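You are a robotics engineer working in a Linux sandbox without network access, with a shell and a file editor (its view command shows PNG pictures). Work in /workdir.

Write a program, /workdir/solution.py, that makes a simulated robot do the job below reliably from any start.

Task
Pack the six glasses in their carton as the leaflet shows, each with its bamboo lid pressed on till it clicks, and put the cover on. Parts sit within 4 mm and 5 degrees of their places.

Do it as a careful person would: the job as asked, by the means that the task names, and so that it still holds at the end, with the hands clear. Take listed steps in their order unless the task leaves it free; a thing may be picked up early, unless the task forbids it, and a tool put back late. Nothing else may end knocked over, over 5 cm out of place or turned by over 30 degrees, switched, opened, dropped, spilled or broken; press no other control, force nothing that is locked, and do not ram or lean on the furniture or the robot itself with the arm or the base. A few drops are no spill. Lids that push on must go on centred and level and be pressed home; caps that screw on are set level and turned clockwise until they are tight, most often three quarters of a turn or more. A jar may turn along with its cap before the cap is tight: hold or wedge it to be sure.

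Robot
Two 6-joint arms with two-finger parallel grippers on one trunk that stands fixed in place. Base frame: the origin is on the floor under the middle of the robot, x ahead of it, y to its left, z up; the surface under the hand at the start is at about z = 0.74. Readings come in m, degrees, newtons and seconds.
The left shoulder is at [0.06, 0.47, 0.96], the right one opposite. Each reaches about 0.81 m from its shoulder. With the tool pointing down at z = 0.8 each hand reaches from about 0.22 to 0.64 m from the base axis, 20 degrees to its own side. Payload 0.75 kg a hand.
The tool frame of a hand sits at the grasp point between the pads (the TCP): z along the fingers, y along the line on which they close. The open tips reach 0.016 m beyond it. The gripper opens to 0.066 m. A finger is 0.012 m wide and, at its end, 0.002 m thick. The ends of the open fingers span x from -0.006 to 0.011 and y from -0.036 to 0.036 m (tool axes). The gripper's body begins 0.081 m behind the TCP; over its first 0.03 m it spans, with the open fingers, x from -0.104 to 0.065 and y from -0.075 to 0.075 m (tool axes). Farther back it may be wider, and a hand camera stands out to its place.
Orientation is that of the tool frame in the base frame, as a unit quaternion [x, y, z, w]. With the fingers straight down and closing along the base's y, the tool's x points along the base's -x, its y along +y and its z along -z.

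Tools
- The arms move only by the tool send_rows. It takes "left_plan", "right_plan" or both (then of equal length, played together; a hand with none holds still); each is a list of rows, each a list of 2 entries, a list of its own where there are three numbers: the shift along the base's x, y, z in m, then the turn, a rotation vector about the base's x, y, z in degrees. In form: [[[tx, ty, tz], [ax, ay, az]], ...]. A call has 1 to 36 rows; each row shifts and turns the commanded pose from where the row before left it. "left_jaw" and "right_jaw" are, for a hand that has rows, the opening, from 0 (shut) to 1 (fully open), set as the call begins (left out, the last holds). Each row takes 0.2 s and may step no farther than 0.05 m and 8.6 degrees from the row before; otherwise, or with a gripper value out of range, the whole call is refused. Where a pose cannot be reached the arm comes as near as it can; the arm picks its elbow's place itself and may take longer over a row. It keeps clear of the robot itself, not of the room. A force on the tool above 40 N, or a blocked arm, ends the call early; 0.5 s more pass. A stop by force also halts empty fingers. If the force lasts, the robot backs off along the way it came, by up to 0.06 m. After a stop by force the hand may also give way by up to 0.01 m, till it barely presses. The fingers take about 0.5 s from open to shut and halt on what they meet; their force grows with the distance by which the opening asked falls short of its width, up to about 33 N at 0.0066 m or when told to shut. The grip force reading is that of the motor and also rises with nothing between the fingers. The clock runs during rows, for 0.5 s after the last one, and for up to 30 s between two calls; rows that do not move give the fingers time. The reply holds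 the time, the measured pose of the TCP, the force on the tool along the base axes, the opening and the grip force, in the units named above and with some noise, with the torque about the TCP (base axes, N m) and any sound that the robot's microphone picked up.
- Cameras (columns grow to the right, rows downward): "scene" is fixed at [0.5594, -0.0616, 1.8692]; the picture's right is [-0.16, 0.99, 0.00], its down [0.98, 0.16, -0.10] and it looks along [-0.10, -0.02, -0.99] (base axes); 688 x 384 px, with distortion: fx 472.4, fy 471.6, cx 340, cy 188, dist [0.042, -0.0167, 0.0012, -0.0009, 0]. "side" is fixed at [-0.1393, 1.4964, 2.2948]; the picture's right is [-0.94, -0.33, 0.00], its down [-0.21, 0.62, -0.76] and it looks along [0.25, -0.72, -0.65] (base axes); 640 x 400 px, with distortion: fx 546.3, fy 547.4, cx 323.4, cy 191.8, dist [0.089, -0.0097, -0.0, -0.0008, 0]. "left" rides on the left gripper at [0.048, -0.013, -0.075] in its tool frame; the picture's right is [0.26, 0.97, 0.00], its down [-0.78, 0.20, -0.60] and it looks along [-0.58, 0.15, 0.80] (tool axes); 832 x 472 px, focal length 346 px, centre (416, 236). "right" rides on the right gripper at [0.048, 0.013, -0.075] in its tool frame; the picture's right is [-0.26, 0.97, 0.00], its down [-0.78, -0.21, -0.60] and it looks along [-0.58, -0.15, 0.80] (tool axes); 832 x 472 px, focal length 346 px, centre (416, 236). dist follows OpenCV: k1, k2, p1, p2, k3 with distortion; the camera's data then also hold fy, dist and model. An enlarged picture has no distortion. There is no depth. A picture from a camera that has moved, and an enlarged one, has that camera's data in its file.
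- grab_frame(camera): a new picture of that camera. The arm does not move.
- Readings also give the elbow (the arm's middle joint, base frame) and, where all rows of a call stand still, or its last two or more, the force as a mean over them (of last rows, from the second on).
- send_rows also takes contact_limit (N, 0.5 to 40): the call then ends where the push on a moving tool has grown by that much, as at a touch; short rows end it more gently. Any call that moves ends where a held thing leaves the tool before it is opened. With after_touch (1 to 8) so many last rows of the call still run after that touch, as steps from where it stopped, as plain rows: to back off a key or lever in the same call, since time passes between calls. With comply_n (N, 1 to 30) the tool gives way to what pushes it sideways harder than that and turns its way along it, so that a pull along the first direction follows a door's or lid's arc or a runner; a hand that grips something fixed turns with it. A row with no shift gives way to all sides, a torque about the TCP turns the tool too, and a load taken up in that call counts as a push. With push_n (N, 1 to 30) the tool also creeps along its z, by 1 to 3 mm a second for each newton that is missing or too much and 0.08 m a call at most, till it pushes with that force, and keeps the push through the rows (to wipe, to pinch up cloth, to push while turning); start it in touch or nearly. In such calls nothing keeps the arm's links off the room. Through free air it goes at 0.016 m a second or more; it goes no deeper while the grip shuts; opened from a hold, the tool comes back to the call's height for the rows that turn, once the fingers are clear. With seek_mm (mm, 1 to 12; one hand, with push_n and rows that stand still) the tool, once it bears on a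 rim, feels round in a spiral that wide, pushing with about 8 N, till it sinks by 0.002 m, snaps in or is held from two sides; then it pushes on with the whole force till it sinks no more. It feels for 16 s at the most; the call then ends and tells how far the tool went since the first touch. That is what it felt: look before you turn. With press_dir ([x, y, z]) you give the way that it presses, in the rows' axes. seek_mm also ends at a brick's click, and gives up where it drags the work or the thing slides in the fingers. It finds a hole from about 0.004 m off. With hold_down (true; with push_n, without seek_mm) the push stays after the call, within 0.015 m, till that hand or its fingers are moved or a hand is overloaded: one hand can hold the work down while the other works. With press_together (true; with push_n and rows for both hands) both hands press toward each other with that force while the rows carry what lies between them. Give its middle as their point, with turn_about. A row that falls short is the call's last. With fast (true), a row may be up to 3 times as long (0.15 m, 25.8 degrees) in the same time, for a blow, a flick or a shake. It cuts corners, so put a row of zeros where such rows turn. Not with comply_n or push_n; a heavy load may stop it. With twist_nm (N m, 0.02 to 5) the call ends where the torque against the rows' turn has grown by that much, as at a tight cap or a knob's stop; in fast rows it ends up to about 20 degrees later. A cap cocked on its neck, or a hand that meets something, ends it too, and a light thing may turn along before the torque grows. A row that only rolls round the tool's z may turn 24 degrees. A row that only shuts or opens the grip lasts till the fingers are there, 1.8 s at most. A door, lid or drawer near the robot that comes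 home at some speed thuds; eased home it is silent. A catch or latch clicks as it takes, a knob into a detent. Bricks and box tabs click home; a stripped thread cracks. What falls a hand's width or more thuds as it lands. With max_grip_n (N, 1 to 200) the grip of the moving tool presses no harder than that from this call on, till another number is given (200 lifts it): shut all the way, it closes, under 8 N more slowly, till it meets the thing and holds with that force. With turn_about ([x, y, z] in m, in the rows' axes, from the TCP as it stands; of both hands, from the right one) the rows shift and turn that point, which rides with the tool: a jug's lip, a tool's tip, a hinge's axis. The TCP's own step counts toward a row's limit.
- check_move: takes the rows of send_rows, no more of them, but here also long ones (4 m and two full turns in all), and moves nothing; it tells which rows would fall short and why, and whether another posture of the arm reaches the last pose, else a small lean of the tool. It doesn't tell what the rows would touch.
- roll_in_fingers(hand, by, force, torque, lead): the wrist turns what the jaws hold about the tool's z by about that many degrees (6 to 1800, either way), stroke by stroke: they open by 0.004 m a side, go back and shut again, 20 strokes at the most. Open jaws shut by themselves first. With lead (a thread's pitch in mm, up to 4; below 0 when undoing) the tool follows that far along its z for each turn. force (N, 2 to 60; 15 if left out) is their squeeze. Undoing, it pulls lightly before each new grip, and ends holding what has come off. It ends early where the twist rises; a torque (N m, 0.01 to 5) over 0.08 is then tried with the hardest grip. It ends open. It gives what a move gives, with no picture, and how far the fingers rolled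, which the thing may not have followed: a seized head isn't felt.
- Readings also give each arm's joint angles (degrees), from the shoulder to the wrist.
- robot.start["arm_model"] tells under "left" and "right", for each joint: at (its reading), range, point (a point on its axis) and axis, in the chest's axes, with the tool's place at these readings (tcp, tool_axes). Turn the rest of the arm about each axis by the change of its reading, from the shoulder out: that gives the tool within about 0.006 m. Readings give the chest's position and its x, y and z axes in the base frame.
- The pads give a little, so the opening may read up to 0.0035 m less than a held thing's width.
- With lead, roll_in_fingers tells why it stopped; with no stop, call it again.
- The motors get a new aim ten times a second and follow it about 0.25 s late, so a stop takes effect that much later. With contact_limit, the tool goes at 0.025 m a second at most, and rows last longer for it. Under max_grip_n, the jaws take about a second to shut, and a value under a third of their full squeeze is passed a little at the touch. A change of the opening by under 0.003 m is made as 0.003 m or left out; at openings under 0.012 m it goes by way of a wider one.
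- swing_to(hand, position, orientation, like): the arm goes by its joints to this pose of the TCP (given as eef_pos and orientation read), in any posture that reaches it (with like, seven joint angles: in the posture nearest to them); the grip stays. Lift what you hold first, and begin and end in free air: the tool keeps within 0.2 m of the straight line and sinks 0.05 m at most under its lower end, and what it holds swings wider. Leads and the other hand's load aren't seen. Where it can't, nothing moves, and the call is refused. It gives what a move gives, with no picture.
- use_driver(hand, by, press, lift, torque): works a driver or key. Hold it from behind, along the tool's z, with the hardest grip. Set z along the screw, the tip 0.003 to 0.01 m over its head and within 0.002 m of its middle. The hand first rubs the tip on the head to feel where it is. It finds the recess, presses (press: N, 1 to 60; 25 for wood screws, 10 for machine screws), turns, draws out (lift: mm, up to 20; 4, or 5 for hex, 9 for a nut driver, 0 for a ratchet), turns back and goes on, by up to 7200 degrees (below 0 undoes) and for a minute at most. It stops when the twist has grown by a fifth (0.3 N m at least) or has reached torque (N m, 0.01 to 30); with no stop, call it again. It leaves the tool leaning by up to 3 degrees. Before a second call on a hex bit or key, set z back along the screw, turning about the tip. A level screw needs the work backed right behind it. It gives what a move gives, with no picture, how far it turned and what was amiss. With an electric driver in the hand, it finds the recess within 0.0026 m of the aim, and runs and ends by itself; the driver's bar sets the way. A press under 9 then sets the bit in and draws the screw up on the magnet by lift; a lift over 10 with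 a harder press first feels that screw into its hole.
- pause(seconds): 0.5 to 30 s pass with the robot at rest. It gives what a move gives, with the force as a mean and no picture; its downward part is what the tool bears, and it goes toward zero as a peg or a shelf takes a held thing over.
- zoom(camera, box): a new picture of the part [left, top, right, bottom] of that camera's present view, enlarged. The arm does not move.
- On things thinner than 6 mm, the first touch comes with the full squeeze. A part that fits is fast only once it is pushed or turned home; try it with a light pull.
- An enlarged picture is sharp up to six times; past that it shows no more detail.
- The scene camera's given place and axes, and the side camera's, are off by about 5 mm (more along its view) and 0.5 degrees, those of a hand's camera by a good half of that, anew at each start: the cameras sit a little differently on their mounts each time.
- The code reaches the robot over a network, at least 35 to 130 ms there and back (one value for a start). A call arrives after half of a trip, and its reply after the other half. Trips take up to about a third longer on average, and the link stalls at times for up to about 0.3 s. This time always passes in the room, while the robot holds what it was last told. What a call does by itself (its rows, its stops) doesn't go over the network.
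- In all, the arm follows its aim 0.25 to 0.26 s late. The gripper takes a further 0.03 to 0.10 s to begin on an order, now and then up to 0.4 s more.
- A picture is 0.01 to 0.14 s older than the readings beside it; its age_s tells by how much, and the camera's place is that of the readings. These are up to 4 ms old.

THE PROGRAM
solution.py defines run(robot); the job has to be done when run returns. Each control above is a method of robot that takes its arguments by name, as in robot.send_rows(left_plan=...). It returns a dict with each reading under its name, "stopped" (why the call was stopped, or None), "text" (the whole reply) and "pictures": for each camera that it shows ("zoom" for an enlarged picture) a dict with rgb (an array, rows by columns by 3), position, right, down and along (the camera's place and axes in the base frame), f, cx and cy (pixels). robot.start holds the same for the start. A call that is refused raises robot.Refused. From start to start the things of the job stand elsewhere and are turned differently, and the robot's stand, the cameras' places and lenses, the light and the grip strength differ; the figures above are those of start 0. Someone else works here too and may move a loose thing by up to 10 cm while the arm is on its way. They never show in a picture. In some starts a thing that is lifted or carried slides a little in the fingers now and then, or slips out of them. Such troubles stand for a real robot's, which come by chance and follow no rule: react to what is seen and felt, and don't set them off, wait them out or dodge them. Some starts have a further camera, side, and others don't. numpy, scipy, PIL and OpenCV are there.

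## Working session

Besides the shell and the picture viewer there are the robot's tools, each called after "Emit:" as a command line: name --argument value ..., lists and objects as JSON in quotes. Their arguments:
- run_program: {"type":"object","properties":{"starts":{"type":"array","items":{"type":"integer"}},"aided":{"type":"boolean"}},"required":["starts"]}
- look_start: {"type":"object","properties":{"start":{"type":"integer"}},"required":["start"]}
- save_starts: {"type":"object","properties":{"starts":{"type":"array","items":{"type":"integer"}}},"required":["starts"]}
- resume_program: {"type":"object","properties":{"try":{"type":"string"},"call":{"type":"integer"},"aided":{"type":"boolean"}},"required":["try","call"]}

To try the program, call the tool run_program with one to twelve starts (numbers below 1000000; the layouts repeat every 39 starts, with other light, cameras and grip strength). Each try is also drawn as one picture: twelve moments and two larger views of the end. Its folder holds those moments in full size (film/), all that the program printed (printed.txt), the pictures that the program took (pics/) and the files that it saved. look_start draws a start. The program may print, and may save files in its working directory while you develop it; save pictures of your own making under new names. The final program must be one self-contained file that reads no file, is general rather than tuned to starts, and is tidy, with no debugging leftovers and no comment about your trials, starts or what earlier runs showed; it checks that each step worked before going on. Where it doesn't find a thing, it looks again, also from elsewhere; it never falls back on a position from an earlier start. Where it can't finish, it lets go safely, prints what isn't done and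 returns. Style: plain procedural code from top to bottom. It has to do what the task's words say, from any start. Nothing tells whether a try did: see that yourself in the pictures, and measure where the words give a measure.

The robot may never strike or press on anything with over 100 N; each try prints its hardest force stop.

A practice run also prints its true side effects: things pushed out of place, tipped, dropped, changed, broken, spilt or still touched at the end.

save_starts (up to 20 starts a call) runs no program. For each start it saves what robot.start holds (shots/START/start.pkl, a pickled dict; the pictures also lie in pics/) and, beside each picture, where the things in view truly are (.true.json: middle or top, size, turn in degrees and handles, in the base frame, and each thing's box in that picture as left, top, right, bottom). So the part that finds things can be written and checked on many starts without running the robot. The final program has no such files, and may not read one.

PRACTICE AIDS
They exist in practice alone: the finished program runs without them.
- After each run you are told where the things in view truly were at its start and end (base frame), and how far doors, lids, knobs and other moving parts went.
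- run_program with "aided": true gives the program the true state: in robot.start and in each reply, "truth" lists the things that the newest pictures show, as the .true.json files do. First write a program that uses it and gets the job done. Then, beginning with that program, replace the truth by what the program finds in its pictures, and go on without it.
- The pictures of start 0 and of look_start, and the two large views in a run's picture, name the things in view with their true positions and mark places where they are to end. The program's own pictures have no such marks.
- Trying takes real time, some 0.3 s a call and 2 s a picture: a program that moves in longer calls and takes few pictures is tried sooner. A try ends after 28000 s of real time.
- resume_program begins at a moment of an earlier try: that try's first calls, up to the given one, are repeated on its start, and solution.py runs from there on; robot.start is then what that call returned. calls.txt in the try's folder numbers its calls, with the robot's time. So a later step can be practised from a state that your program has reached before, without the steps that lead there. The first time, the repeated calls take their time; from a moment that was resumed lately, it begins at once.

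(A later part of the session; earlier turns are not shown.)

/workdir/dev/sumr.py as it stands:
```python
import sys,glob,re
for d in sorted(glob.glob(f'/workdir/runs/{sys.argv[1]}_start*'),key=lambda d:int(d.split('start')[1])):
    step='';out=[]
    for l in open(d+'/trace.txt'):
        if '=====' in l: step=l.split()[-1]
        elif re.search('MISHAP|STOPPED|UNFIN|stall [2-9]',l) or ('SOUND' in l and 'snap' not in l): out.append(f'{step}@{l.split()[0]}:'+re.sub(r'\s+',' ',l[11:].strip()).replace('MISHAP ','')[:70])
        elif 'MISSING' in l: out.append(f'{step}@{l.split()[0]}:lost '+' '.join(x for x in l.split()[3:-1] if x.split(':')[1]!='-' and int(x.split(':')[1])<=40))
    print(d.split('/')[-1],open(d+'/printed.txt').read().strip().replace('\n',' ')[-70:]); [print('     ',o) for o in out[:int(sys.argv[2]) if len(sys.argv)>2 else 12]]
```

```bash
cd /workdir; python3 dev/sumr.py 031 14; tail -25 runs/031_start103/trace.txt | cut -c1-200
```

```text
031_start50 UNFINISHED lid5 the lid 3 is not where it was cpu 79 calls 1025
      glass5@599:the glass 4 is not where it was
      lid5@922:in carry the lid 3 cannot be made out in the fingers 0.0537
      lid5@923:SOUND send_rows thud
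      lid5@923:STOPPED left stopped in row 21 (left hand): the held thing left the to
      lid5@935:in carry the lid 3 has left the tool 0.0
      lid5@943:the lid 3 is not where it was let go
      lid5@960:the lid 3 is not where it was
      lid5@976:the lid 3 is not where it was
      lid5@992:the lid 3 is not where it was
      lid5@1008:the lid 3 is not where it was
      lid5@1024:the lid 3 is not where it was
      lid5@1024:UNFINISHED the lid 3 is not where it was
031_start53 DONE cpu 75 calls 997
031_start62 DONE cpu 68 calls 938
      glass0@341:stall 2 53.7 to 44.7 reached 50.3 -1.9
      lid0@669:stall 2 9.2 to 3.0 reached 7.4 4.0
031_start66 DONE cpu 69 calls 934
      carton@42:the carton is not where it was
      long@112:stall 2 59.8 to 55.0 reached 62.3 1.6
031_start68 DONE cpu 76 calls 1003
      calibrate@37:cannot find: short divider 2
      glass3@521:lost li5:22
031_start73 DONE cpu 70 calls 997
031_start78 DONE cpu 72 calls 1008
      glass0@339:stall 2 45.5 to 39.0 reached 44.1 -1.1
      glass5@608:the glass 3 is not where it was
031_start79 DONE cpu 66 calls 918
031_start83 DONE cpu 69 calls 967
      glass1@415:stall 3 36.1 to 27.1 reached 35.2 4.0
      glass3@523:stall 2 76.8 to 73.0 reached 76.6 -0.4
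031_start84 DONE cpu 77 calls 1022
      cover@956:STOPPED right stopped in row 7 (right hand): the held thing left the t
      cover@956:in carry stopped in row 7 (right hand): the held thing left the tool; 
      cover@961:stopped in row 7 (right hand): the held thing left the tool; the comma
031_start93 DONE cpu 72 calls 971
      carton@51:the carton is not where it was
031_start103 SHED long no grip takes the long divider to its place cpu 26 calls 116
      carton@47:lost cor:39
      long@85:no grip takes the long divider to its place
      long@92:no grip takes the long divider to its place
      long@98:no grip takes the long divider to its place
      long@104:no grip takes the long divider to its place
      long@110:no grip takes the long divider to its place
      long@116:no grip takes the long divider to its place
      long@116:UNFINISHED no grip takes the long divider to its place
  64    95  look right carton:0.81
  66    98  at grip [-0.6 -0.3 -0.5]
  67   100  width 6.9 27.0
  69   102  look right carton:0.77
  71   110  look right carton:0.87
  71   110   off 2.2 height 25.4 lean 0.1 Fz -1.0 slip [1.17 0.21 0.07] [-0.56  0.43  0.02]
  73   114   push 1.5 [1.39 1.05] 1.6
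  74   114  look right carton:0.85
  74   114   off 1.4 height 1.3 lean 0.4 Fz 1.6 slip [1.19 0.18 0.07] [-0.46  0.64  0.04]
  79   120  look right carton:0.94
  79   120 placed carton off 0.8 height 0.0 lean 0.0
  79   120 ===== long
  85   120 check can:96 lor:96 sh1:94 sh2:95 stx:91 bre:78 gl1:100 gl2:100 gl3:98 gl4:95 gl5:92 gl6:93 li1:100 li2:99 li3:100 li4:100 li5:99 li6:98 cor:99 
  85   120 MISHAP no grip takes the long divider to its place
  92   129 check can:97 lor:95 sh1:94 sh2:95 stx:90 bre:79 gl1:100 gl2:100 gl3:98 gl4:93 gl5:92 gl6:93 li1:100 li2:99 li3:100 li4:98 li5:99 li6:98 cor:99 
  92   129 MISHAP no grip takes the long divider to its place
  98   129 check can:97 lor:96 sh1:94 sh2:95 stx:90 bre:79 gl1:100 gl2:100 gl3:98 gl4:94 gl5:92 gl6:93 li1:100 li2:99 li3:100 li4:99 li5:99 li6:98 cor:99 
  98   129 MISHAP no grip takes the long divider to its place
 104   129 check can:97 lor:96 sh1:94 sh2:95 stx:90 bre:78 gl1:100 gl2:100 gl3:98 gl4:95 gl5:93 gl6:93 li1:100 li2:99 li3:99 li4:98 li5:99 li6:98 cor:99 
 104   129 MISHAP no grip takes the long divider to its place
 110   129 check can:97 lor:96 sh1:94 sh2:95 stx:90 bre:78 gl1:100 gl2:100 gl3:98 gl4:94 gl5:93 gl6:94 li1:100 li2:99 li3:99 li4:99 li5:99 li6:98 cor:99 
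 110   129 MISHAP no grip takes the long divider to its place
 116   129 check can:97 lor:96 sh1:94 sh2:94 stx:89 bre:79 gl1:100 gl2:100 gl3:98 gl4:94 gl5:93 gl6:93 li1:100 li2:99 li3:99 li4:98 li5:99 li6:98 cor:99 
 116   129 MISHAP no grip takes the long divider to its place
 116   129 UNFINISHED no grip takes the long divider to its place
```

```bash
cd /workdir; sed -n '/===== lid5/,$p' runs/031_start50/trace.txt | cut -c1-170 | head -60
```

```text
 902  1199 ===== lid5
 905  1199 check can:85 li3:96 cor:100 
 905  1199 plan lid 3 left tilt 0 score 0.82 yaw -135 to 48
 909  1208  look left lid 3:0.86
 914  1215  look left lid 3:0.80
 915  1218  at grip [-0.3 -0.6 -0.1]
 916  1219  width 53.7 13.9
 918  1222  look left lid 3:0.89
 922  1232  look left right carton:0.93 glass 4:0.83 lid 3:0.00
 922  1232   off 2.2 height 28.3 lean 0.3 Fz -0.7 slip [0.39 0.06 1.15] [ 0.74 -0.86 -0.  ]
 922  1232 MISHAP in carry the lid 3 cannot be made out in the fingers 0.0537
 923  1232 SOUND send_rows thud
 923  1239 STOPPED left stopped in row 21 (left hand): the held thing left the tool; the commanded pose is now the measured one
 929  1250 check can:86 cor:100 
 931  1253  look left lid 3:0.00
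 935  1266  look left right carton:0.94 glass 4:0.83 lid 3:0.04
 935  1266   off 2.7 height 32.6 lean 0.3 Fz 0.6 slip [0.39 0.06 1.15] [ 0.74 -0.86 -0.  ]
 935  1266 MISHAP in carry the lid 3 has left the tool 0.0
 941  1273  look left right carton:0.93 glass 4:- lid 3:0.27
 943  1279  look left carton:0.79 glass 4:- lid 3:0.55
 943  1279 MISHAP the lid 3 is not where it was let go
 957  1291 lid 0.63+0.89 0.44+0.00 0.43+0.00
 957  1291 plan lid 3 left tilt 0 score 1.01 yaw -120 to 48
 960  1301  look left lid 3:0.13
 960  1301 MISHAP the lid 3 is not where it was
 973  1308 lid 0.63+0.90 0.44+0.00 0.43+0.00
 973  1308 plan lid 3 left tilt 0 score 1.22 yaw 60 to 48
 976  1317  look left lid 3:0.45
 976  1317 MISHAP the lid 3 is not where it was
 989  1323 lid 0.63+0.90 0.44+0.00 0.44+0.00
 989  1323 plan lid 3 left tilt 0 score 1.43 yaw -60 to 48
 992  1331  look left lid 3:0.11
 992  1331 MISHAP the lid 3 is not where it was
1005  1337 lid 0.63+0.90 0.45+0.00 0.45+0.00
1005  1337 plan lid 3 left tilt 0 score 1.61 yaw -75 to 48
1008  1346  look left lid 3:0.17
1008  1346 MISHAP the lid 3 is not where it was
1021  1351 lid 0.64+0.92 0.45+0.00 0.45+0.00
1021  1351 plan lid 3 left tilt 0 score 1.82 yaw -255 to 48
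1024  1361  look left lid 3:0.46
1024  1361 MISHAP the lid 3 is not where it was
1024  1361 UNFINISHED the lid 3 is not where it was
```

```bash
cd /workdir; wc -l src/*.py; cat mk.sh; cat src/a_base.py src/b_shapes.py
```

```text
  134 src/a_base.py
  160 src/b_shapes.py
  141 src/c_filter.py
  239 src/d_vision.py
  180 src/e_search.py
  139 src/f_motion.py
  201 src/g_plan.py
  372 src/h_steps.py
  146 src/i_job.py
 1712 total
#!/bin/bash
# mk.sh STOP [run label]
cd /workdir; cat src/[a-z]_*.py dev/devlog.py ${MAIN:-dev/m1.py} > solution.py
echo "STOP='$1'" >> solution.py
if [ -n "$2" ]; then echo "RESUME=('$2','$3')" >> solution.py; grep "===== $3" runs/$2/trace.txt; else echo "RESUME=None" >> solution.py; fi
python3 -m py_compile solution.py
"""Packs the dividers, straws, brush and six lidded glasses into the carton and puts the cover on.

Every thing has an edge model. Each picture is fitted to these models, and one Kalman filter keeps the
poses of the things together with the errors of the cameras and of the arms' joint readings.
Lengths are in metres and angles in degrees, but for the models' measures, which are in millimetres.
"""
from contextlib import suppress
from functools import lru_cache

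import cv2
import numpy as np
from scipy.linalg import block_diag
from scipy.spatial import ConvexHull
from scipy.spatial.transform import Rotation

TABLE_Z = 0.740
TRAY_Z = 0.745
SIDE = {"left": 1, "right": -1}
OTHER = {"left": "right", "right": "left"}
MM = 0.001

STATE = {}      # the robot, its last readings and commands, the filter
THINGS = {}     # name -> kind, shape, parent frame, pose in that frame, place in the filter


class Unfinished(Exception):
    """The job cannot be carried on."""


class Mishap(Exception):
    """A step has gone wrong, but may be tried again."""


# ---------------------------------------------------------------- poses

def turn(vector):
    """Rotation matrix of a rotation vector in radians."""
    return cv2.Rodrigues(np.asarray(vector, float))[0]


def turn_vector(matrix):
    return Rotation.from_matrix(matrix).as_rotvec()


def about_y(angle):
    return turn([0, np.radians(angle), 0])


def about_z(angle):
    return turn([0, 0, np.radians(angle)])


def pose(rotation=np.eye(3), position=(0, 0, 0)):
    result = np.eye(4)
    result[:3, :3] = rotation
    result[:3, 3] = position
    return result


def inverse(frame):
    return pose(frame[:3, :3].T, -frame[:3, :3].T @ frame[:3, 3])


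def apply(frame, points):
    return np.asarray(points) @ frame[:3, :3].T + frame[:3, 3]


def raised(frame, height):
    return pose(frame[:3, :3], frame[:3, 3] + [0, 0, height])


def heading(vector):
    return np.degrees(np.arctan2(vector[1], vector[0]))


def lean(frame):
    """Angle between a frame's z axis and the vertical."""
    return np.degrees(np.arccos(np.clip(frame[2, 2], -1, 1)))


def apart(a, b):
    """Distance and angle between two poses."""
    return (np.linalg.norm(a[:3, 3] - b[:3, 3]),
            np.degrees(np.linalg.norm(turn_vector(a[:3, :3].T @ b[:3, :3]))))


def tool_pose(position, yaw=0.0, tilt=0.0):
    """Fingers down, then tilted toward the heading yaw; they close across that heading."""
    return pose(about_z(yaw) @ about_y(-tilt) @ np.diag([-1.0, 1.0, -1.0]), position)


# ---------------------------------------------------------------- arm kinematics

UPPER_ARM = np.array([0.06, 0.0, 0.3])
FOREARM = 0.3
HAND = 0.2
PAD = np.array([3, 0, 9.5]) * MM        # the middle of the pads in the tool frame
STIFFNESS = np.array([1.2, 3.6, 4.6, 1.25, 2.3, 0.2])      # of the joints, in N m per degree


def shoulder(hand):
    return np.array([0.06, 0.47 * SIDE[hand], 0.96])


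def chain(hand, joints):
    """Tool pose, and a point and the direction of each of the six axes."""
    sign = -SIDE[hand]
    waist = about_z(sign * joints[0])
    upper = waist @ about_y(joints[1])
    fore = upper @ about_y(joints[2])
    rolled = fore @ about_z(sign * joints[3])
    bent = rolled @ about_y(joints[4])
    start = shoulder(hand)
    elbow = start + upper @ UPPER_ARM
    wrist = elbow + FOREARM * fore[:, 2]
    tool = pose(bent @ about_z(sign * joints[5]), wrist + HAND * bent[:, 2])
    axes = [sign * waist[:, 2], waist[:, 1], upper[:, 1], sign * fore[:, 2], rolled[:, 1], sign * bent[:, 2]]
    return tool, np.array([start, start, elbow, wrist, wrist, wrist]), np.array(axes)


def joints_for(hand, tool):
    """Joint angles with the elbow up; out of reach, the arm is stretched toward the pose."""
    sign = -SIDE[hand]
    wrist = tool[:3, 3] - HAND * tool[:3, 2] - shoulder(hand)
    upper, slant = np.linalg.norm(UPPER_ARM), np.arctan2(UPPER_ARM[0], UPPER_ARM[2])
    bend = np.arccos(np.clip((wrist @ wrist - upper ** 2 - FOREARM ** 2) / (2 * upper * FOREARM), -1, 1))
    lift = (np.arctan2(np.hypot(wrist[0], wrist[1]), wrist[2])
            - np.arctan2(FOREARM * np.sin(bend), upper + FOREARM * np.cos(bend)))
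    rest = (about_z(heading(wrist)) @ about_y(np.degrees(lift + bend))).T @ tool[:3, :3]
    return np.degrees([sign * np.arctan2(wrist[1], wrist[0]), lift - slant, bend + slant,
                       sign * np.arctan2(rest[1, 2], rest[0, 2]), np.arccos(np.clip(rest[2, 2], -1, 1)),
                       sign * np.arctan2(rest[2, 1], -rest[2, 0])])


# ---------------------------------------------------------------- models of the things

CARD = (175, 140, 100)
CARD_IN_SHADE = (85, 68, 48)
GREEN_CARD = (75, 135, 105)
TABLE_GREEN = (85, 125, 105)
BLUE = (52, 85, 150)
WHITE = (215, 215, 220)
ORANGE = (230, 105, 55)
BAMBOO = (195, 180, 110)
BLACK = (30, 30, 33)
FLOOR_GREY = (52, 54, 54)


def solid(corners, colour, sharp=True):
    """A convex body with sample points on its edges. Only sharp bodies are matched with pictures."""
    corners = np.array(corners, float) * MM
    hull = ConvexHull(corners)
    samples = []
    for face, (triangle, neighbours) in enumerate(zip(hull.simplices, hull.neighbors)):
        for k, other in enumerate(neighbours):
            normal_a, normal_b = hull.equations[face, :3], hull.equations[other, :3]
            if other > face and normal_a @ normal_b < 0.99999:
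                a, b = corners[np.delete(triangle, k)]
                length = np.linalg.norm(b - a)
                count = int(np.clip(length / (2.5 * MM), 1, 80))
                points = a + np.outer(np.arange(count) + 0.5, b - a) / count
                samples.append(np.c_[points, np.tile(np.r_[(b - a) / length, normal_a, normal_b], (count, 1))])
    centre = (corners.min(0) + corners.max(0)) / 2
    return dict(planes=np.unique(hull.equations.round(7), axis=0), samples=np.vstack(samples), corners=corners,
                centre=centre, radius=np.linalg.norm(corners - centre, axis=1).max(),
                colour=colour, sharp=sharp)


def block(xs, ys, zs, colour, sharp=True):
    return solid([(x, y, z) for x in xs for y in ys for z in zs], colour, sharp)


def plate(outline, colour):
    return solid([(x, y, z) for x, z in outline for y in (-1.5, 1.5)], colour)


def lathed(profile, colour, sharp=True):
    angles = np.radians(np.arange(0, 360, 7.5 if profile[0][0] > 15 else 10))
    return solid([(r * np.cos(a), r * np.sin(a), z) for r, z in profile for a in angles], colour, sharp)


def walls(inner_x, inner_y, thickness, height, colour):
    x, y = inner_x + thickness, inner_y + thickness
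    return ([block((s * inner_x, s * x), (-y, y), (0, height), colour) for s in (1, -1)]
            + [block((-x, x), (s * inner_y, s * y), (0, height), colour) for s in (1, -1)])


def shape_of(solids):
    sharp = [s["samples"] for s in solids if s["sharp"]]
    corners = np.vstack([s["corners"] for s in solids])
    return dict(solids=solids, edges=np.vstack(sharp) if sharp else np.zeros((0, 12)), corners=corners,
                points=np.vstack([corners] + [s["samples"][::2, :3] for s in solids]),
                radius=np.linalg.norm(corners, axis=1).max())


def carton_solids():
    ribs = [block((s * 93, s * 89), (y, y + 3), (3, 55), CARD, False) for s in (1, -1) for y in (-18.5, -11.5)]
    ribs += [block((x + d, x + d + 3), (-75, -71), (3, 30), CARD, False) for x in (31.5, -31.5) for d in (-5, 2)]
    return (walls(93, 75, 3, 78, CARD) + walls(93, 75, 7.5, 55, CARD) + ribs
            + [block((-95, 95), (48, 51), (0, 78), CARD), block((64, 67), (49, 77), (0, 78), CARD),
               block((-95, 95), (-77, 77), (0, 4), CARD_IN_SHADE, False)])


def long_divider_solids():
    solids = [plate([(x * s, z) for x, z in ((90, 0), (92, 2), (92, 40)) for s in (1, -1)], CARD),
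              plate([(x * s, z) for x, z in ((29.3, 30), (29.3, 76), (25.5, 80)) for s in (1, -1)], CARD)]
    return solids + [plate([(s * x, z) for x, z in ((33.7, 30), (33.7, 76), (37.5, 80), (90, 80), (92, 78), (92, 30))],
                           CARD) for s in (1, -1)]


def short_divider_solids():
    solids = [plate([(x * s, z) for x, z in ((60.5, 40), (60.5, 78), (58.5, 80)) for s in (1, -1)], CARD)]
    return solids + [plate([(s * x, z) for x, z in ((2.2, 50), (2.2, 4), (6, 0), (58.5, 0), (60.5, 2), (60.5, 50))],
                           CARD) for s in (1, -1)]


def cover_solids():
    return ([block((-100.5, 100.5), (-82.5, 82.5), (0, 76), CARD), block((-45, 45), (-8, 8), (94, 102.5), WHITE, False)]
            + [block((s * 35, s * 45), (-8, 8), (74, 96), WHITE, False) for s in (1, -1)])


def glass_shape():
    """Glass has no colour; what shows of it is its outline and the ring of its rim."""
    shape = shape_of([lathed([(26, 0), (28, 2), (28, 99), (26.5, 103), (26.5, 112)], None)])
    a = np.radians(np.arange(0, 360, 3))
    ring = np.c_[GLASS_RIM[0] * np.cos(a), GLASS_RIM[0] * np.sin(a), GLASS_RIM[1] + 0 * a] * MM
    up, out = np.tile([0, 0, 1], (len(a), 1)), np.c_[np.cos(a), np.sin(a), 0 * a]
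    outline = shape["edges"][(shape["edges"][:, 2] > 3 * MM) & (shape["edges"][:, 2] < 98 * MM)]
    shape["edges"] = np.vstack([np.c_[ring, np.cross(up, out), up, out], outline])
    return shape


def straw_box_shape():
    """Its dark foot does not show against its shadow."""
    shape = shape_of([block((-76, 76), (-10, 10), (0, 100), GREEN_CARD)])
    shape["edges"] = shape["edges"][shape["edges"][:, 2] > 20 * MM]
    return shape


FINGER = [(-1.6, 0, 15.5), (8, 0, 15.5), (-1.2, 2.4, 15.5), (8, 2.4, 15.5),
          (-21.2, 5.3, -40), (19.5, 5.3, -40), (-17, 25.5, -40), (19.5, 25.5, -40)]


@lru_cache(maxsize=None)
def gripper_shape(opening):
    """The hand in its tool frame; the opening is in millimetres."""
    solids = [block((-18, 20), (-75, 75), (-111, -81), BLACK, False),
              block((-25, 25), (-25, 25), (-215, -105), BLACK, False),
              block((-104, -20), (-28, 28), (-155, -92), BLACK, False),
              block((20, 66), (-32, 32), (-112, -74), BLACK, False)]
    for s in (1, -1):
        solids.append(solid([(x, s * (y + opening / 2), z) for x, y, z in FINGER], BLACK))
        solids.append(solid([(x, s * (y + opening / 2), z) for y in (5, 28) for x, z in
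                             ((-23, -38), (22, -38), (33, -56), (33, -82), (-30, -82), (-30, -58))], BLACK, False))
    return shape_of(solids)


def room_shape(table_edge):
    """The table from its near edge on, and the beam that carries the arms."""
    return shape_of([block((table_edge, 1100), (-900, 900), (700, 740), TABLE_GREEN, False),
                     block((-80, 185), (-600, 600), (760, 835), FLOOR_GREY, False)])


GLASS_RIM = (25.5, 111.0)

# shape; height of the top face; colour weights that set this face off; turn after which it looks the same
KINDS = {
    "tray": dict(shape=shape_of(walls(171, 151, 4, 15, BLUE) + [block((-173, 173), (-153, 153), (0, 5), BLUE, False)]),
                 period=180, count=2),
    "leaflet": dict(shape=shape_of([solid([(x, y + d, z) for x in (-210, 210) for y, z in ((-74, 0), (74, 257))
                                           for d in (0, 3)], WHITE)]),
                    period=360, count=1),
    "carton": dict(shape=shape_of(carton_solids()), top=78, tint=(1, 0, 0), period=360, count=1),
    "cover": dict(shape=shape_of(cover_solids()), top=76, tint=(1, 0, 0), period=180, count=1),
    "long divider": dict(shape=shape_of(long_divider_solids()), top=80, tint=(1, 0, 0), period=180, count=1),
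    "short divider": dict(shape=shape_of(short_divider_solids()), top=80, tint=(1, 0, 0), period=180, count=2),
    "straw box": dict(shape=straw_box_shape(), top=100, tint=(-1, 1.8, 0), period=180, count=1),
    "brush tube": dict(shape=shape_of([lathed([(10.5, 0), (10.5, 100)], ORANGE),
                                       lathed([(10.8, 98), (10.8, 110.8), (9.6, 112)], WHITE)]),
                       top=112, tint=(1, 0, 0), period=0, count=1),
    "glass": dict(shape=glass_shape(), top=GLASS_RIM[1], tint=(1, 1, 1), period=0, count=6),
    "lid": dict(shape=shape_of([lathed([(27.5, 9), (27.5, 16.6), (27.1, 17)], BAMBOO),
                                lathed([(24, 0), (24, 10)], FLOOR_GREY, False),
                                lathed([(4.5, 16), (4.5, 17.05)], BLACK, False)]),
                top=17, tint=(1, 0, -1), period=0, count=6),
}
SCENERY = ("tray", "leaflet")      # these are only roughly modelled, and never moved


def names_of(kind):
    count = KINDS[kind]["count"]
    return [kind] if count == 1 else [f"{kind} {number + 1}" for number in range(count)]
```

```bash
cd /workdir; cat src/c_filter.py src/d_vision.py
```

```text
# ---------------------------------------------------------------- the filter

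def spread(shift, angle):
    """Six standard deviations from millimetres and degrees, each one number or three."""
    return np.r_[np.broadcast_to(shift, 3) * MM, np.radians(np.broadcast_to(angle, 3))]


def new_slot(sigma):
    """Adds six errors to the filter and returns their place in it."""
    size = len(STATE["mean"])
    STATE["mean"] = np.r_[STATE["mean"], np.zeros(6)]
    STATE["cov"] = np.pad(STATE["cov"], (0, 6))
    slot = slice(size, size + 6)
    STATE["cov"][slot, slot] = np.diag(sigma ** 2)
    return slot


def forget(slot, sigma, keep=0.0):
    """Lets errors fade to the share keep, and makes up for the rest with fresh doubt."""
    STATE["mean"][slot] *= keep
    STATE["cov"][slot, :] *= keep
    STATE["cov"][:, slot] *= keep
    STATE["cov"][slot, slot] += (1 - keep ** 2) * np.diag(sigma ** 2)


def add_thing(name, kind, base, sigma, parent=None):
    slot = THINGS[name]["slot"] if name in THINGS else new_slot(sigma)
    forget(slot, sigma)
    THINGS[name] = dict(kind=kind, shape=KINDS[kind]["shape"] if kind in KINDS else None,
                        parent=parent, base=base, slot=slot, known=True)


def offset(slot):
    error = STATE["mean"][slot]
    return pose(turn(error[3:]), error[:3])


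def true_joints(hand):
    return STATE["joints"][hand] + np.degrees(STATE["mean"][STATE["joint slot"][hand]])


def place(name):
    """The best estimate of a thing's pose in the base frame."""
    thing = THINGS[name]
    if name in SIDE:
        return chain(name, true_joints(name))[0] @ offset(thing["slot"])
    local = thing["base"] @ offset(thing["slot"])
    return place(thing["parent"]) @ local if thing["parent"] else local


def frame_twists(frame, point):
    """How a point shifts and turns, in base axes, with small errors in the axes of a frame."""
    axes = frame[:3, :3]
    return np.block([[axes, np.cross(axes.T, point - frame[:3, 3]).T], [np.zeros((3, 3)), axes]])


def twists(name, point):
    """How a point that rides with a thing shifts and turns with each error in the filter."""
    if name is None:
        return np.zeros((6, len(STATE["mean"])))
    result = twists(THINGS[name]["parent"], point)
    result[:, THINGS[name]["slot"]] = frame_twists(place(name), point)
    if name in SIDE:
        _, pivots, axes = chain(name, true_joints(name))
        result[:, STATE["joint slot"][name]] = np.c_[np.cross(axes, point - pivots), axes].T
    return result


def doubt(name, shift):
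    """Allows that a thing has moved by about so many millimetres, in the ways that it is free to."""
    thing = THINGS[name]
    spin = 0.7 if KINDS[thing["kind"]]["period"] else 0.001
    if thing["parent"] in SIDE:
        origin, rock = thing["base"][:3, 3], 0.2 + 10 * STATE["reply"][thing["parent"] + "_width"]
        ways = (frame_twists(thing["base"], origin).T @ frame_twists(pose(position=PAD), origin)
                * spread((1, 0.15, 1), (rock, 0.7, 0.12)))
    elif thing["parent"] is None or thing["kind"] == "glass":
        ways = np.diag(spread((1, 1, 0.01), (0.005, 0.005, spin)))
    else:
        ways = np.diag(spread(1, (0.7, 0.7, spin)))
    STATE["cov"][thing["slot"], thing["slot"]] += shift ** 2 * ways @ ways.T


def reset(name, frame, parent, shift):
    """Drops what was known of a thing: it is at this pose in the frame of parent, give or take the shift."""
    add_thing(name, THINGS[name]["kind"], frame, spread(0.15, (0.1, 0.1, 0.1)), parent)
    doubt(name, shift)


def take_readings(reply):
    """Notes where the arms are read to be. What the joint offsets leave unexplained fades as they move."""
    STATE["reply"] = reply
    for hand in SIDE:
        read = pose(Rotation.from_quat(reply[hand + "_orientation"]).as_matrix(), reply[hand + "_eef_pos"])
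        joints = joints_for(hand, read)
        travel = np.abs(joints - STATE["joints"].get(hand, joints)).max()
        forget(THINGS[hand]["slot"], spread(0.4, 0.15), np.exp(-travel / 20))
        slot = STATE["joint slot"][hand]
        STATE["cov"][slot, slot] += np.eye(6) * np.radians(0.004) ** 2 * travel
        STATE["read"][hand], STATE["joints"][hand] = read, joints
        THINGS[hand]["shape"] = gripper_shape(round(reply[hand + "_width"] / MM * 2) / 2)


def camera_pose(picture):
    axes = np.array([picture["right"], picture["down"], picture["along"]]).T
    return pose(Rotation.from_matrix(axes).as_matrix(), picture["position"])


def start_filter(robot):
    STATE.clear()
    THINGS.clear()
    STATE.update(robot=robot, mean=np.zeros(0), cov=np.zeros((0, 0)), joints={}, read={}, lens={},
                 random=np.random.default_rng(0))
    STATE["jitter"] = new_slot(spread(1, 1))
    STATE["joint slot"] = {hand: new_slot(np.radians([0.7, 0.8, 0.8, 2.2, 1.5, 2.2])) for hand in SIDE}
    for hand in SIDE:
        add_thing(hand, "hand", None, spread(0.4, 0.15))
    take_readings(robot.start)
    add_thing("room", "room", np.eye(4), spread(0.01, 0.001))
    THINGS["room"]["shape"] = room_shape(200)
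    for kind in KINDS:
        for name in names_of(kind):
            add_thing(name, kind, np.eye(4), spread(1, 1))
            THINGS[name]["known"] = False
    for camera, picture in robot.start["pictures"].items():
        STATE["lens"][camera] = picture
        if camera in SIDE:
            mount = inverse(STATE["read"][camera]) @ camera_pose(picture)
            add_thing(camera + " camera", "camera", mount, spread((2.2, 2.2, 4), 0.22), camera)
        else:
            add_thing(camera + " camera", "camera", camera_pose(picture), spread((5, 5, 10), 0.5))


def saved_filter():
    return STATE["mean"].copy(), STATE["cov"].copy()


def restore_filter(saved):
    STATE["mean"], STATE["cov"] = saved[0].copy(), saved[1].copy()


# ---------------------------------------------------------------- fitting a model to a picture

def project(picture, camera, points):
    local = apply(inverse(camera), points)
    depth = np.maximum(local[:, 2:], 0.005)
    return local[:, :2] / depth * picture["f"] + [picture["cx"] - 0.5, picture["cy"] - 0.5]


def rays_through(picture, camera, pixels):
    rays = np.c_[(pixels - [picture["cx"] - 0.5, picture["cy"] - 0.5]) / picture["f"], np.ones(len(pixels))]
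    return rays @ camera[:3, :3].T / np.linalg.norm(rays, axis=1, keepdims=True)


def sample(picture, pixels):
    """Log colours at pixels; their differences do not depend on exposure or colour cast."""
    if "log" not in picture:
        picture["log"] = np.log(cv2.GaussianBlur(picture["rgb"].astype(np.float32), (0, 0), 0.6) + 12)
    pixels = np.clip(pixels, -10, 10000).astype(np.float32)
    return cv2.remap(picture["log"], pixels[..., 0], pixels[..., 1], cv2.INTER_LINEAR, borderMode=cv2.BORDER_REPLICATE)


@lru_cache(maxsize=64)
def arm_shape(hand, joints):
    _, pivots, axes = chain(hand, joints)
    links = []
    for a, b, across, half in ((pivots[1], pivots[2], axes[1], 0.045), (pivots[2], pivots[3], axes[2], 0.035)):
        over = np.cross(across, b - a) / np.linalg.norm(b - a)
        links.append(solid([(end + half * (i * across + j * over)) / MM
                            for end in (a, b) for i in (1, -1) for j in (1, -1)], BLACK, False))
    return shape_of(links)


def bodies(ignore=()):
    """Pose and solid of every part of every known thing and of the arms."""
    result = []
    for name, thing in THINGS.items():
        if thing["shape"] and thing["known"] and name not in ignore:
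            frame = place(name)
            result += [(frame, s) for s in thing["shape"]["solids"]]
            if name in SIDE:
                result += [(np.eye(4), s) for s in arm_shape(name, tuple(true_joints(name).round()))["solids"]]
    return result


def cast(eye, rays, ignore):
    """Distance to the first body on each ray, and the log colour expected there in light from above."""
    depth, opaque = np.full((2, len(rays)), 9.0)
    colour = np.tile(np.array(FLOOR_GREY, float), (len(rays), 1))
    for frame, body in bodies(ignore):
        toward = apply(frame, body["centre"]) - eye
        cone = toward @ toward - body["radius"] ** 2
        near = np.flatnonzero(rays @ toward > (np.sqrt(cone) if cone > 0 else -9))
        if len(near) == 0:
            continue
        normals = body["planes"][:, :3] @ frame[:3, :3].T
        slope = rays[near] @ normals.T + 1e-12
        reach = (normals @ (frame[:3, 3] - eye) - body["planes"][:, 3]) / slope
        entries = np.where(slope < 0, reach, -9)
        entry = entries.max(1)
        hit = (entry > 0) & (entry < np.where(slope > 0, reach, 9).min(1)) & (entry < opaque[near])
        depth[near[hit]] = np.minimum(depth[near[hit]], entry[hit])
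        if body["colour"] is not None:
            opaque[near[hit]] = entry[hit]
            light = 0.45 + 0.55 * np.maximum(normals[entries[hit].argmax(1), 2], 0)
            colour[near[hit]] = np.outer(light, body["colour"])
    return depth, np.log(colour + 12)


def expected_edges(name, picture):
    """The edge samples of a thing that should show in a picture.

    Each has a point, a pixel, a normal (a pixel long, or more where pixels are finer than the model),
    the colour step across it (zero where that is uncertain) and, on a glass's rim, the rim's half width.
    """
    frame, camera = place(name) @ offset(STATE["jitter"]), place(picture["camera"])
    eye, is_glass = camera[:3, 3], THINGS[name]["kind"] == "glass"
    edges = THINGS[name]["shape"]["edges"]
    view = apply(inverse(frame), eye) - edges[:, :3]
    front_a, front_b = (view * edges[:, 6:9]).sum(1) > 0, (view * edges[:, 9:]).sum(1) > 0
    crease = (edges[:, 6:9] * edges[:, 9:]).sum(1) < 0.9
    printed = np.zeros(len(edges), bool)
    if name == "straw box":
        printed = (edges[:, 1] * view[:, 1] > 0) & (np.abs(view[:, 1]) < 0.2 * np.linalg.norm(view, axis=1))
    edges = edges[np.where(crease, front_a | front_b, front_a != front_b) & ~printed]
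    pixels = project(picture, camera, apply(frame, edges[:, :3]))
    edges = edges[((pixels > 3) & (pixels < np.array(picture["rgb"].shape[1::-1]) - 4)).all(1)]
    edges = edges[::len(edges) // 700 + 1]
    points = apply(frame, edges[:, :3])
    pixels = project(picture, camera, points)
    along = project(picture, camera, points + 1e-5 * edges[:, 3:6] @ frame[:3, :3].T) - pixels
    normals = along[:, ::-1] * [-1, 1] / (np.linalg.norm(along, axis=1, keepdims=True) + 1e-12)
    outward = pixels - project(picture, camera, apply(frame, edges[:, :3] * [0, 0, 1]))
    normals[(normals * outward).sum(1) < 0] *= -1
    probes = np.vstack([pixels, pixels + 1.5 * normals, pixels - 1.5 * normals])
    depth, colour = cast(eye, rays_through(picture, camera, probes), [name] * is_glass)
    depth, colour = depth.reshape(3, -1), colour.reshape(3, -1, 3)
    distance = np.linalg.norm(points - eye, axis=1)
    steps = colour[1] - colour[2]
    steps[is_glass | (np.linalg.norm(steps, axis=1) < 0.4)] = 0
    per_mm = picture["f"] * MM / ((points - eye) @ camera[:3, 2])
    unit = np.maximum(1, per_mm * (0.5 if is_glass else 0.3))
    rim = 1.15 * per_mm / unit * (is_glass & (edges[:, 2] > 105 * MM))
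    shows = (depth[0] > distance - 0.7 * MM) & (depth.min(0) > distance - 15 * MM)
    return dict(points=points[shows], pixels=pixels[shows], normals=(normals * unit[:, None])[shows],
                steps=steps[shows], rim=rim[shows], sure=((rim > 0) | steps.any(1))[shows])


def seen_edges(picture, edges, reach):
    """Offsets along the normals, and weights, of the best matches in the picture for each edge sample."""
    offsets = np.arange(-reach - 1, reach + 2)
    normals, steps, rim = edges["normals"][:, None], edges["steps"], edges["rim"][:, None]

    def profile(shift):
        lines = edges["pixels"][:, None] + (offsets + shift)[..., None] * normals
        return sum(sample(picture, lines + k * normals[..., ::-1] * [1, -1]) for k in (-1.3, 0, 1.3)) / 3

    after, before = profile(rim + 1), profile(-rim - 1)
    shade = 0.65 * (steps.std(1, keepdims=True) > 0.2)      # where the hue changes, brightness counts for less
    steps = steps - shade * steps.mean(1, keepdims=True)
    found = after - before - shade[:, None] * (after - before).mean(2, keepdims=True)
    size, change = np.linalg.norm(steps, axis=1)[:, None] + 1e-9, np.linalg.norm(found, axis=2) + 1e-9
    signal = np.where(size > 0.1, np.einsum("ijk,ik->ij", found, steps) / size, change)
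    weight = np.where(size > 0.1, np.minimum((signal - 0.06) / (0.15 * size), (signal / change - 0.3) / 0.4),
                      np.minimum((signal - 0.08) / 0.25, 0.5))
    if rim.any():
        ridge = np.mean([np.minimum(np.linalg.norm(inner - after, axis=2), np.linalg.norm(inner - before, axis=2))
                         for inner in (profile(k * rim) for k in (-0.55, 0, 0.55))], axis=0) - 0.3 * change
        outermost = change - np.maximum(*[np.linalg.norm(profile(rim + k) - after, axis=2) for k in (2.5, 4.5)])
        signal = np.where(rim > 0, ridge, change)
        weight = np.where(rim > 0, (ridge - 0.06) / 0.15, np.minimum(outermost / 0.15, 0.8))
    left, centre, right = signal[:, :-2], signal[:, 1:-1], signal[:, 2:]
    weight = np.clip(weight[:, 1:-1], 0, 1) * ((centre >= left) & (centre > right))
    where = offsets[1:-1] + 0.5 * (left - right) / np.minimum(left - 2 * centre + right, -1e-6)
    best = np.argsort(-weight * (1 + centre), axis=1)[:, :min(2 + reach // 4, 8)]
    return np.take_along_axis(where, best, 1), np.take_along_axis(weight, best, 1)


def align(slopes, where, weight, centre, cov, blur, tries, worth):
    """The small motion that best lays the edges on their matches, annealed from many starting guesses."""
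    firmness, size = np.linalg.inv(cov), len(centre)
    share = min(1.0, worth / len(slopes))
    guesses = np.zeros((tries, size))
    guesses[1:] = centre + 1.3 * STATE["random"].standard_normal((tries - 1, size)) @ np.linalg.cholesky(cov).T
    products = (slopes[:, :, None] * slopes[:, None]).reshape(len(slopes), -1)
    while True:
        for _ in range(2):
            near = weight * np.exp(-0.5 * ((where - (guesses @ slopes.T)[:, :, None]) / blur) ** 2)
            total = near.sum(2)
            trust = share / blur ** 2 / (total + 0.15)
            information = ((trust * total) @ products).reshape(-1, size, size)
            pull = (trust * (near * where).sum(2)) @ slopes + firmness @ centre
            guesses = np.linalg.solve(information + firmness, pull[..., None])[..., 0]
        surprise = np.einsum("ij,jk,ik->i", guesses - centre, firmness, guesses - centre)
        order = np.argsort(surprise / 2 - share * np.log(total + 0.15).sum(1))
        if blur <= 0.6:
            return guesses[order[0]], information[order[0]], surprise[order[0]]
        guesses = guesses[order[:len(order) // 2 + 1]]
        blur = max(0.6, 0.65 * blur)


def sensitivity(name, picture, edges):
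    """How the filter's errors move a thing against a camera, and how that motion shifts the edge samples."""
    camera, points, normals = place(picture["camera"]), edges["points"], edges["normals"]
    pivot = points.mean(0)
    relative = twists(name, pivot) - twists(picture["camera"], pivot)
    relative[:, STATE["jitter"]] = frame_twists(place(name), pivot)
    shifts = np.array([((project(picture, camera, points + 1e-6 * axis) - edges["pixels"]) * normals).sum(1)
                       for axis in np.eye(3)]).T / (1e-6 * (normals ** 2).sum(1, keepdims=True))
    return relative, np.c_[shifts, np.cross(points - pivot, shifts)]


def fit(name, pictures, least=0.55, near=False):
    """Fits a thing to pictures of one moment and, if the share least of its edges match, corrects the filter.

    Returns that share, or None where too little of the thing is in view. With near, the edges are
    only sought close to where they are expected.
    """
    forget(STATE["jitter"], spread(0.15, 0.1))
    prior, cov = STATE["mean"].copy(), STATE["cov"]
    for stage in (1 if near else 0, 1, 2):
        views = [(picture, expected_edges(name, picture)) for picture in pictures]
        views = [(picture, edges) for picture, edges in views if edges["sure"].sum() >= 16]
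        if not views:
            STATE["mean"] = prior
            return None
        relative, slopes = zip(*[sensitivity(name, *view) for view in views])
        relative, slopes = np.vstack(relative), block_diag(*slopes)
        relative_cov = relative @ cov @ relative.T
        doubt_px = np.sqrt(np.percentile(((slopes @ relative_cov) * slopes).sum(1), 90))
        reach = int(min(3.5 * doubt_px + 4, (70, 8, 4)[stage]))
        where, weight = map(np.vstack, zip(*[seen_edges(*view, reach) for view in views]))
        centre = relative @ (prior - STATE["mean"])
        tries = int(np.clip(8 * doubt_px, 1, 120)) if stage == 0 else 1
        blur = np.clip(doubt_px / 2, 1.2, (6, 2, 1.2)[stage])
        some = slice(None, None, 1 + (len(slopes) * tries) // 20000)
        worth = 1 if THINGS[name]["kind"] in SCENERY else 60 * len(views)
        motion, information, surprise = align(slopes[some], where[some], weight[some], centre, relative_cov,
                                              blur, tries, worth)
        gain = cov @ relative.T @ np.linalg.inv(relative_cov)
        STATE["mean"] = prior + gain @ (motion - centre)
    matches = (weight * (np.abs(where - (slopes @ motion)[:, None]) < 1.2)).max(1)
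    sure = np.concatenate([edges["sure"] for _, edges in views])
    share, STATE["evidence"] = matches[sure].mean(), (matches.sum(), len(matches))
    if THINGS[name]["kind"] == "glass" and (~sure).sum() >= 20:       # from the side, its outline shows best
        share = max(share, 0.5 * share + 0.6 * matches[~sure].mean())
    STATE["last fit"] = (sure.sum(), len(sure), share, matches.mean(), surprise, doubt_px)  # DEV
    if surprise > 40:
        share, STATE["evidence"] = 0.0, (0, len(matches))
    if share < least:
        STATE["mean"] = prior
        return share
    remaining = np.linalg.inv(np.linalg.inv(relative_cov) + information)
    STATE["cov"] = cov - gain @ (relative_cov - remaining) @ gain.T
    STATE["cov"] = (STATE["cov"] + STATE["cov"].T) / 2
    STATE["mean"][STATE["jitter"]] = 0
    return share


def follow(name, pictures, least=0.55):
    """Like fit, but takes the thing as shifted where that explains the pictures clearly better."""
    before = saved_filter()
    share = fit(name, pictures, least)
    for shift, enough in ((4, 0.88), (14, 0.6)):
        if share is None or share > enough:
            break
        best, evidence = saved_filter(), STATE["evidence"]
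        restore_filter(before)
        doubt(name, shift)
        shifted = fit(name, pictures, max(least, share + 0.05)) or 0
        matched, count = STATE["evidence"]
        if shifted >= max(least, share + 0.05) and matched > evidence[0] * count / evidence[1] + 0.04 * count + 6:
            trace("   shifted", name, shift, "%.2f > %.2f" % (shifted, share), np.round([*evidence, matched, count]))  # DEV
            share = shifted
        else:
            restore_filter(best)
            STATE["evidence"] = evidence
    return share
```

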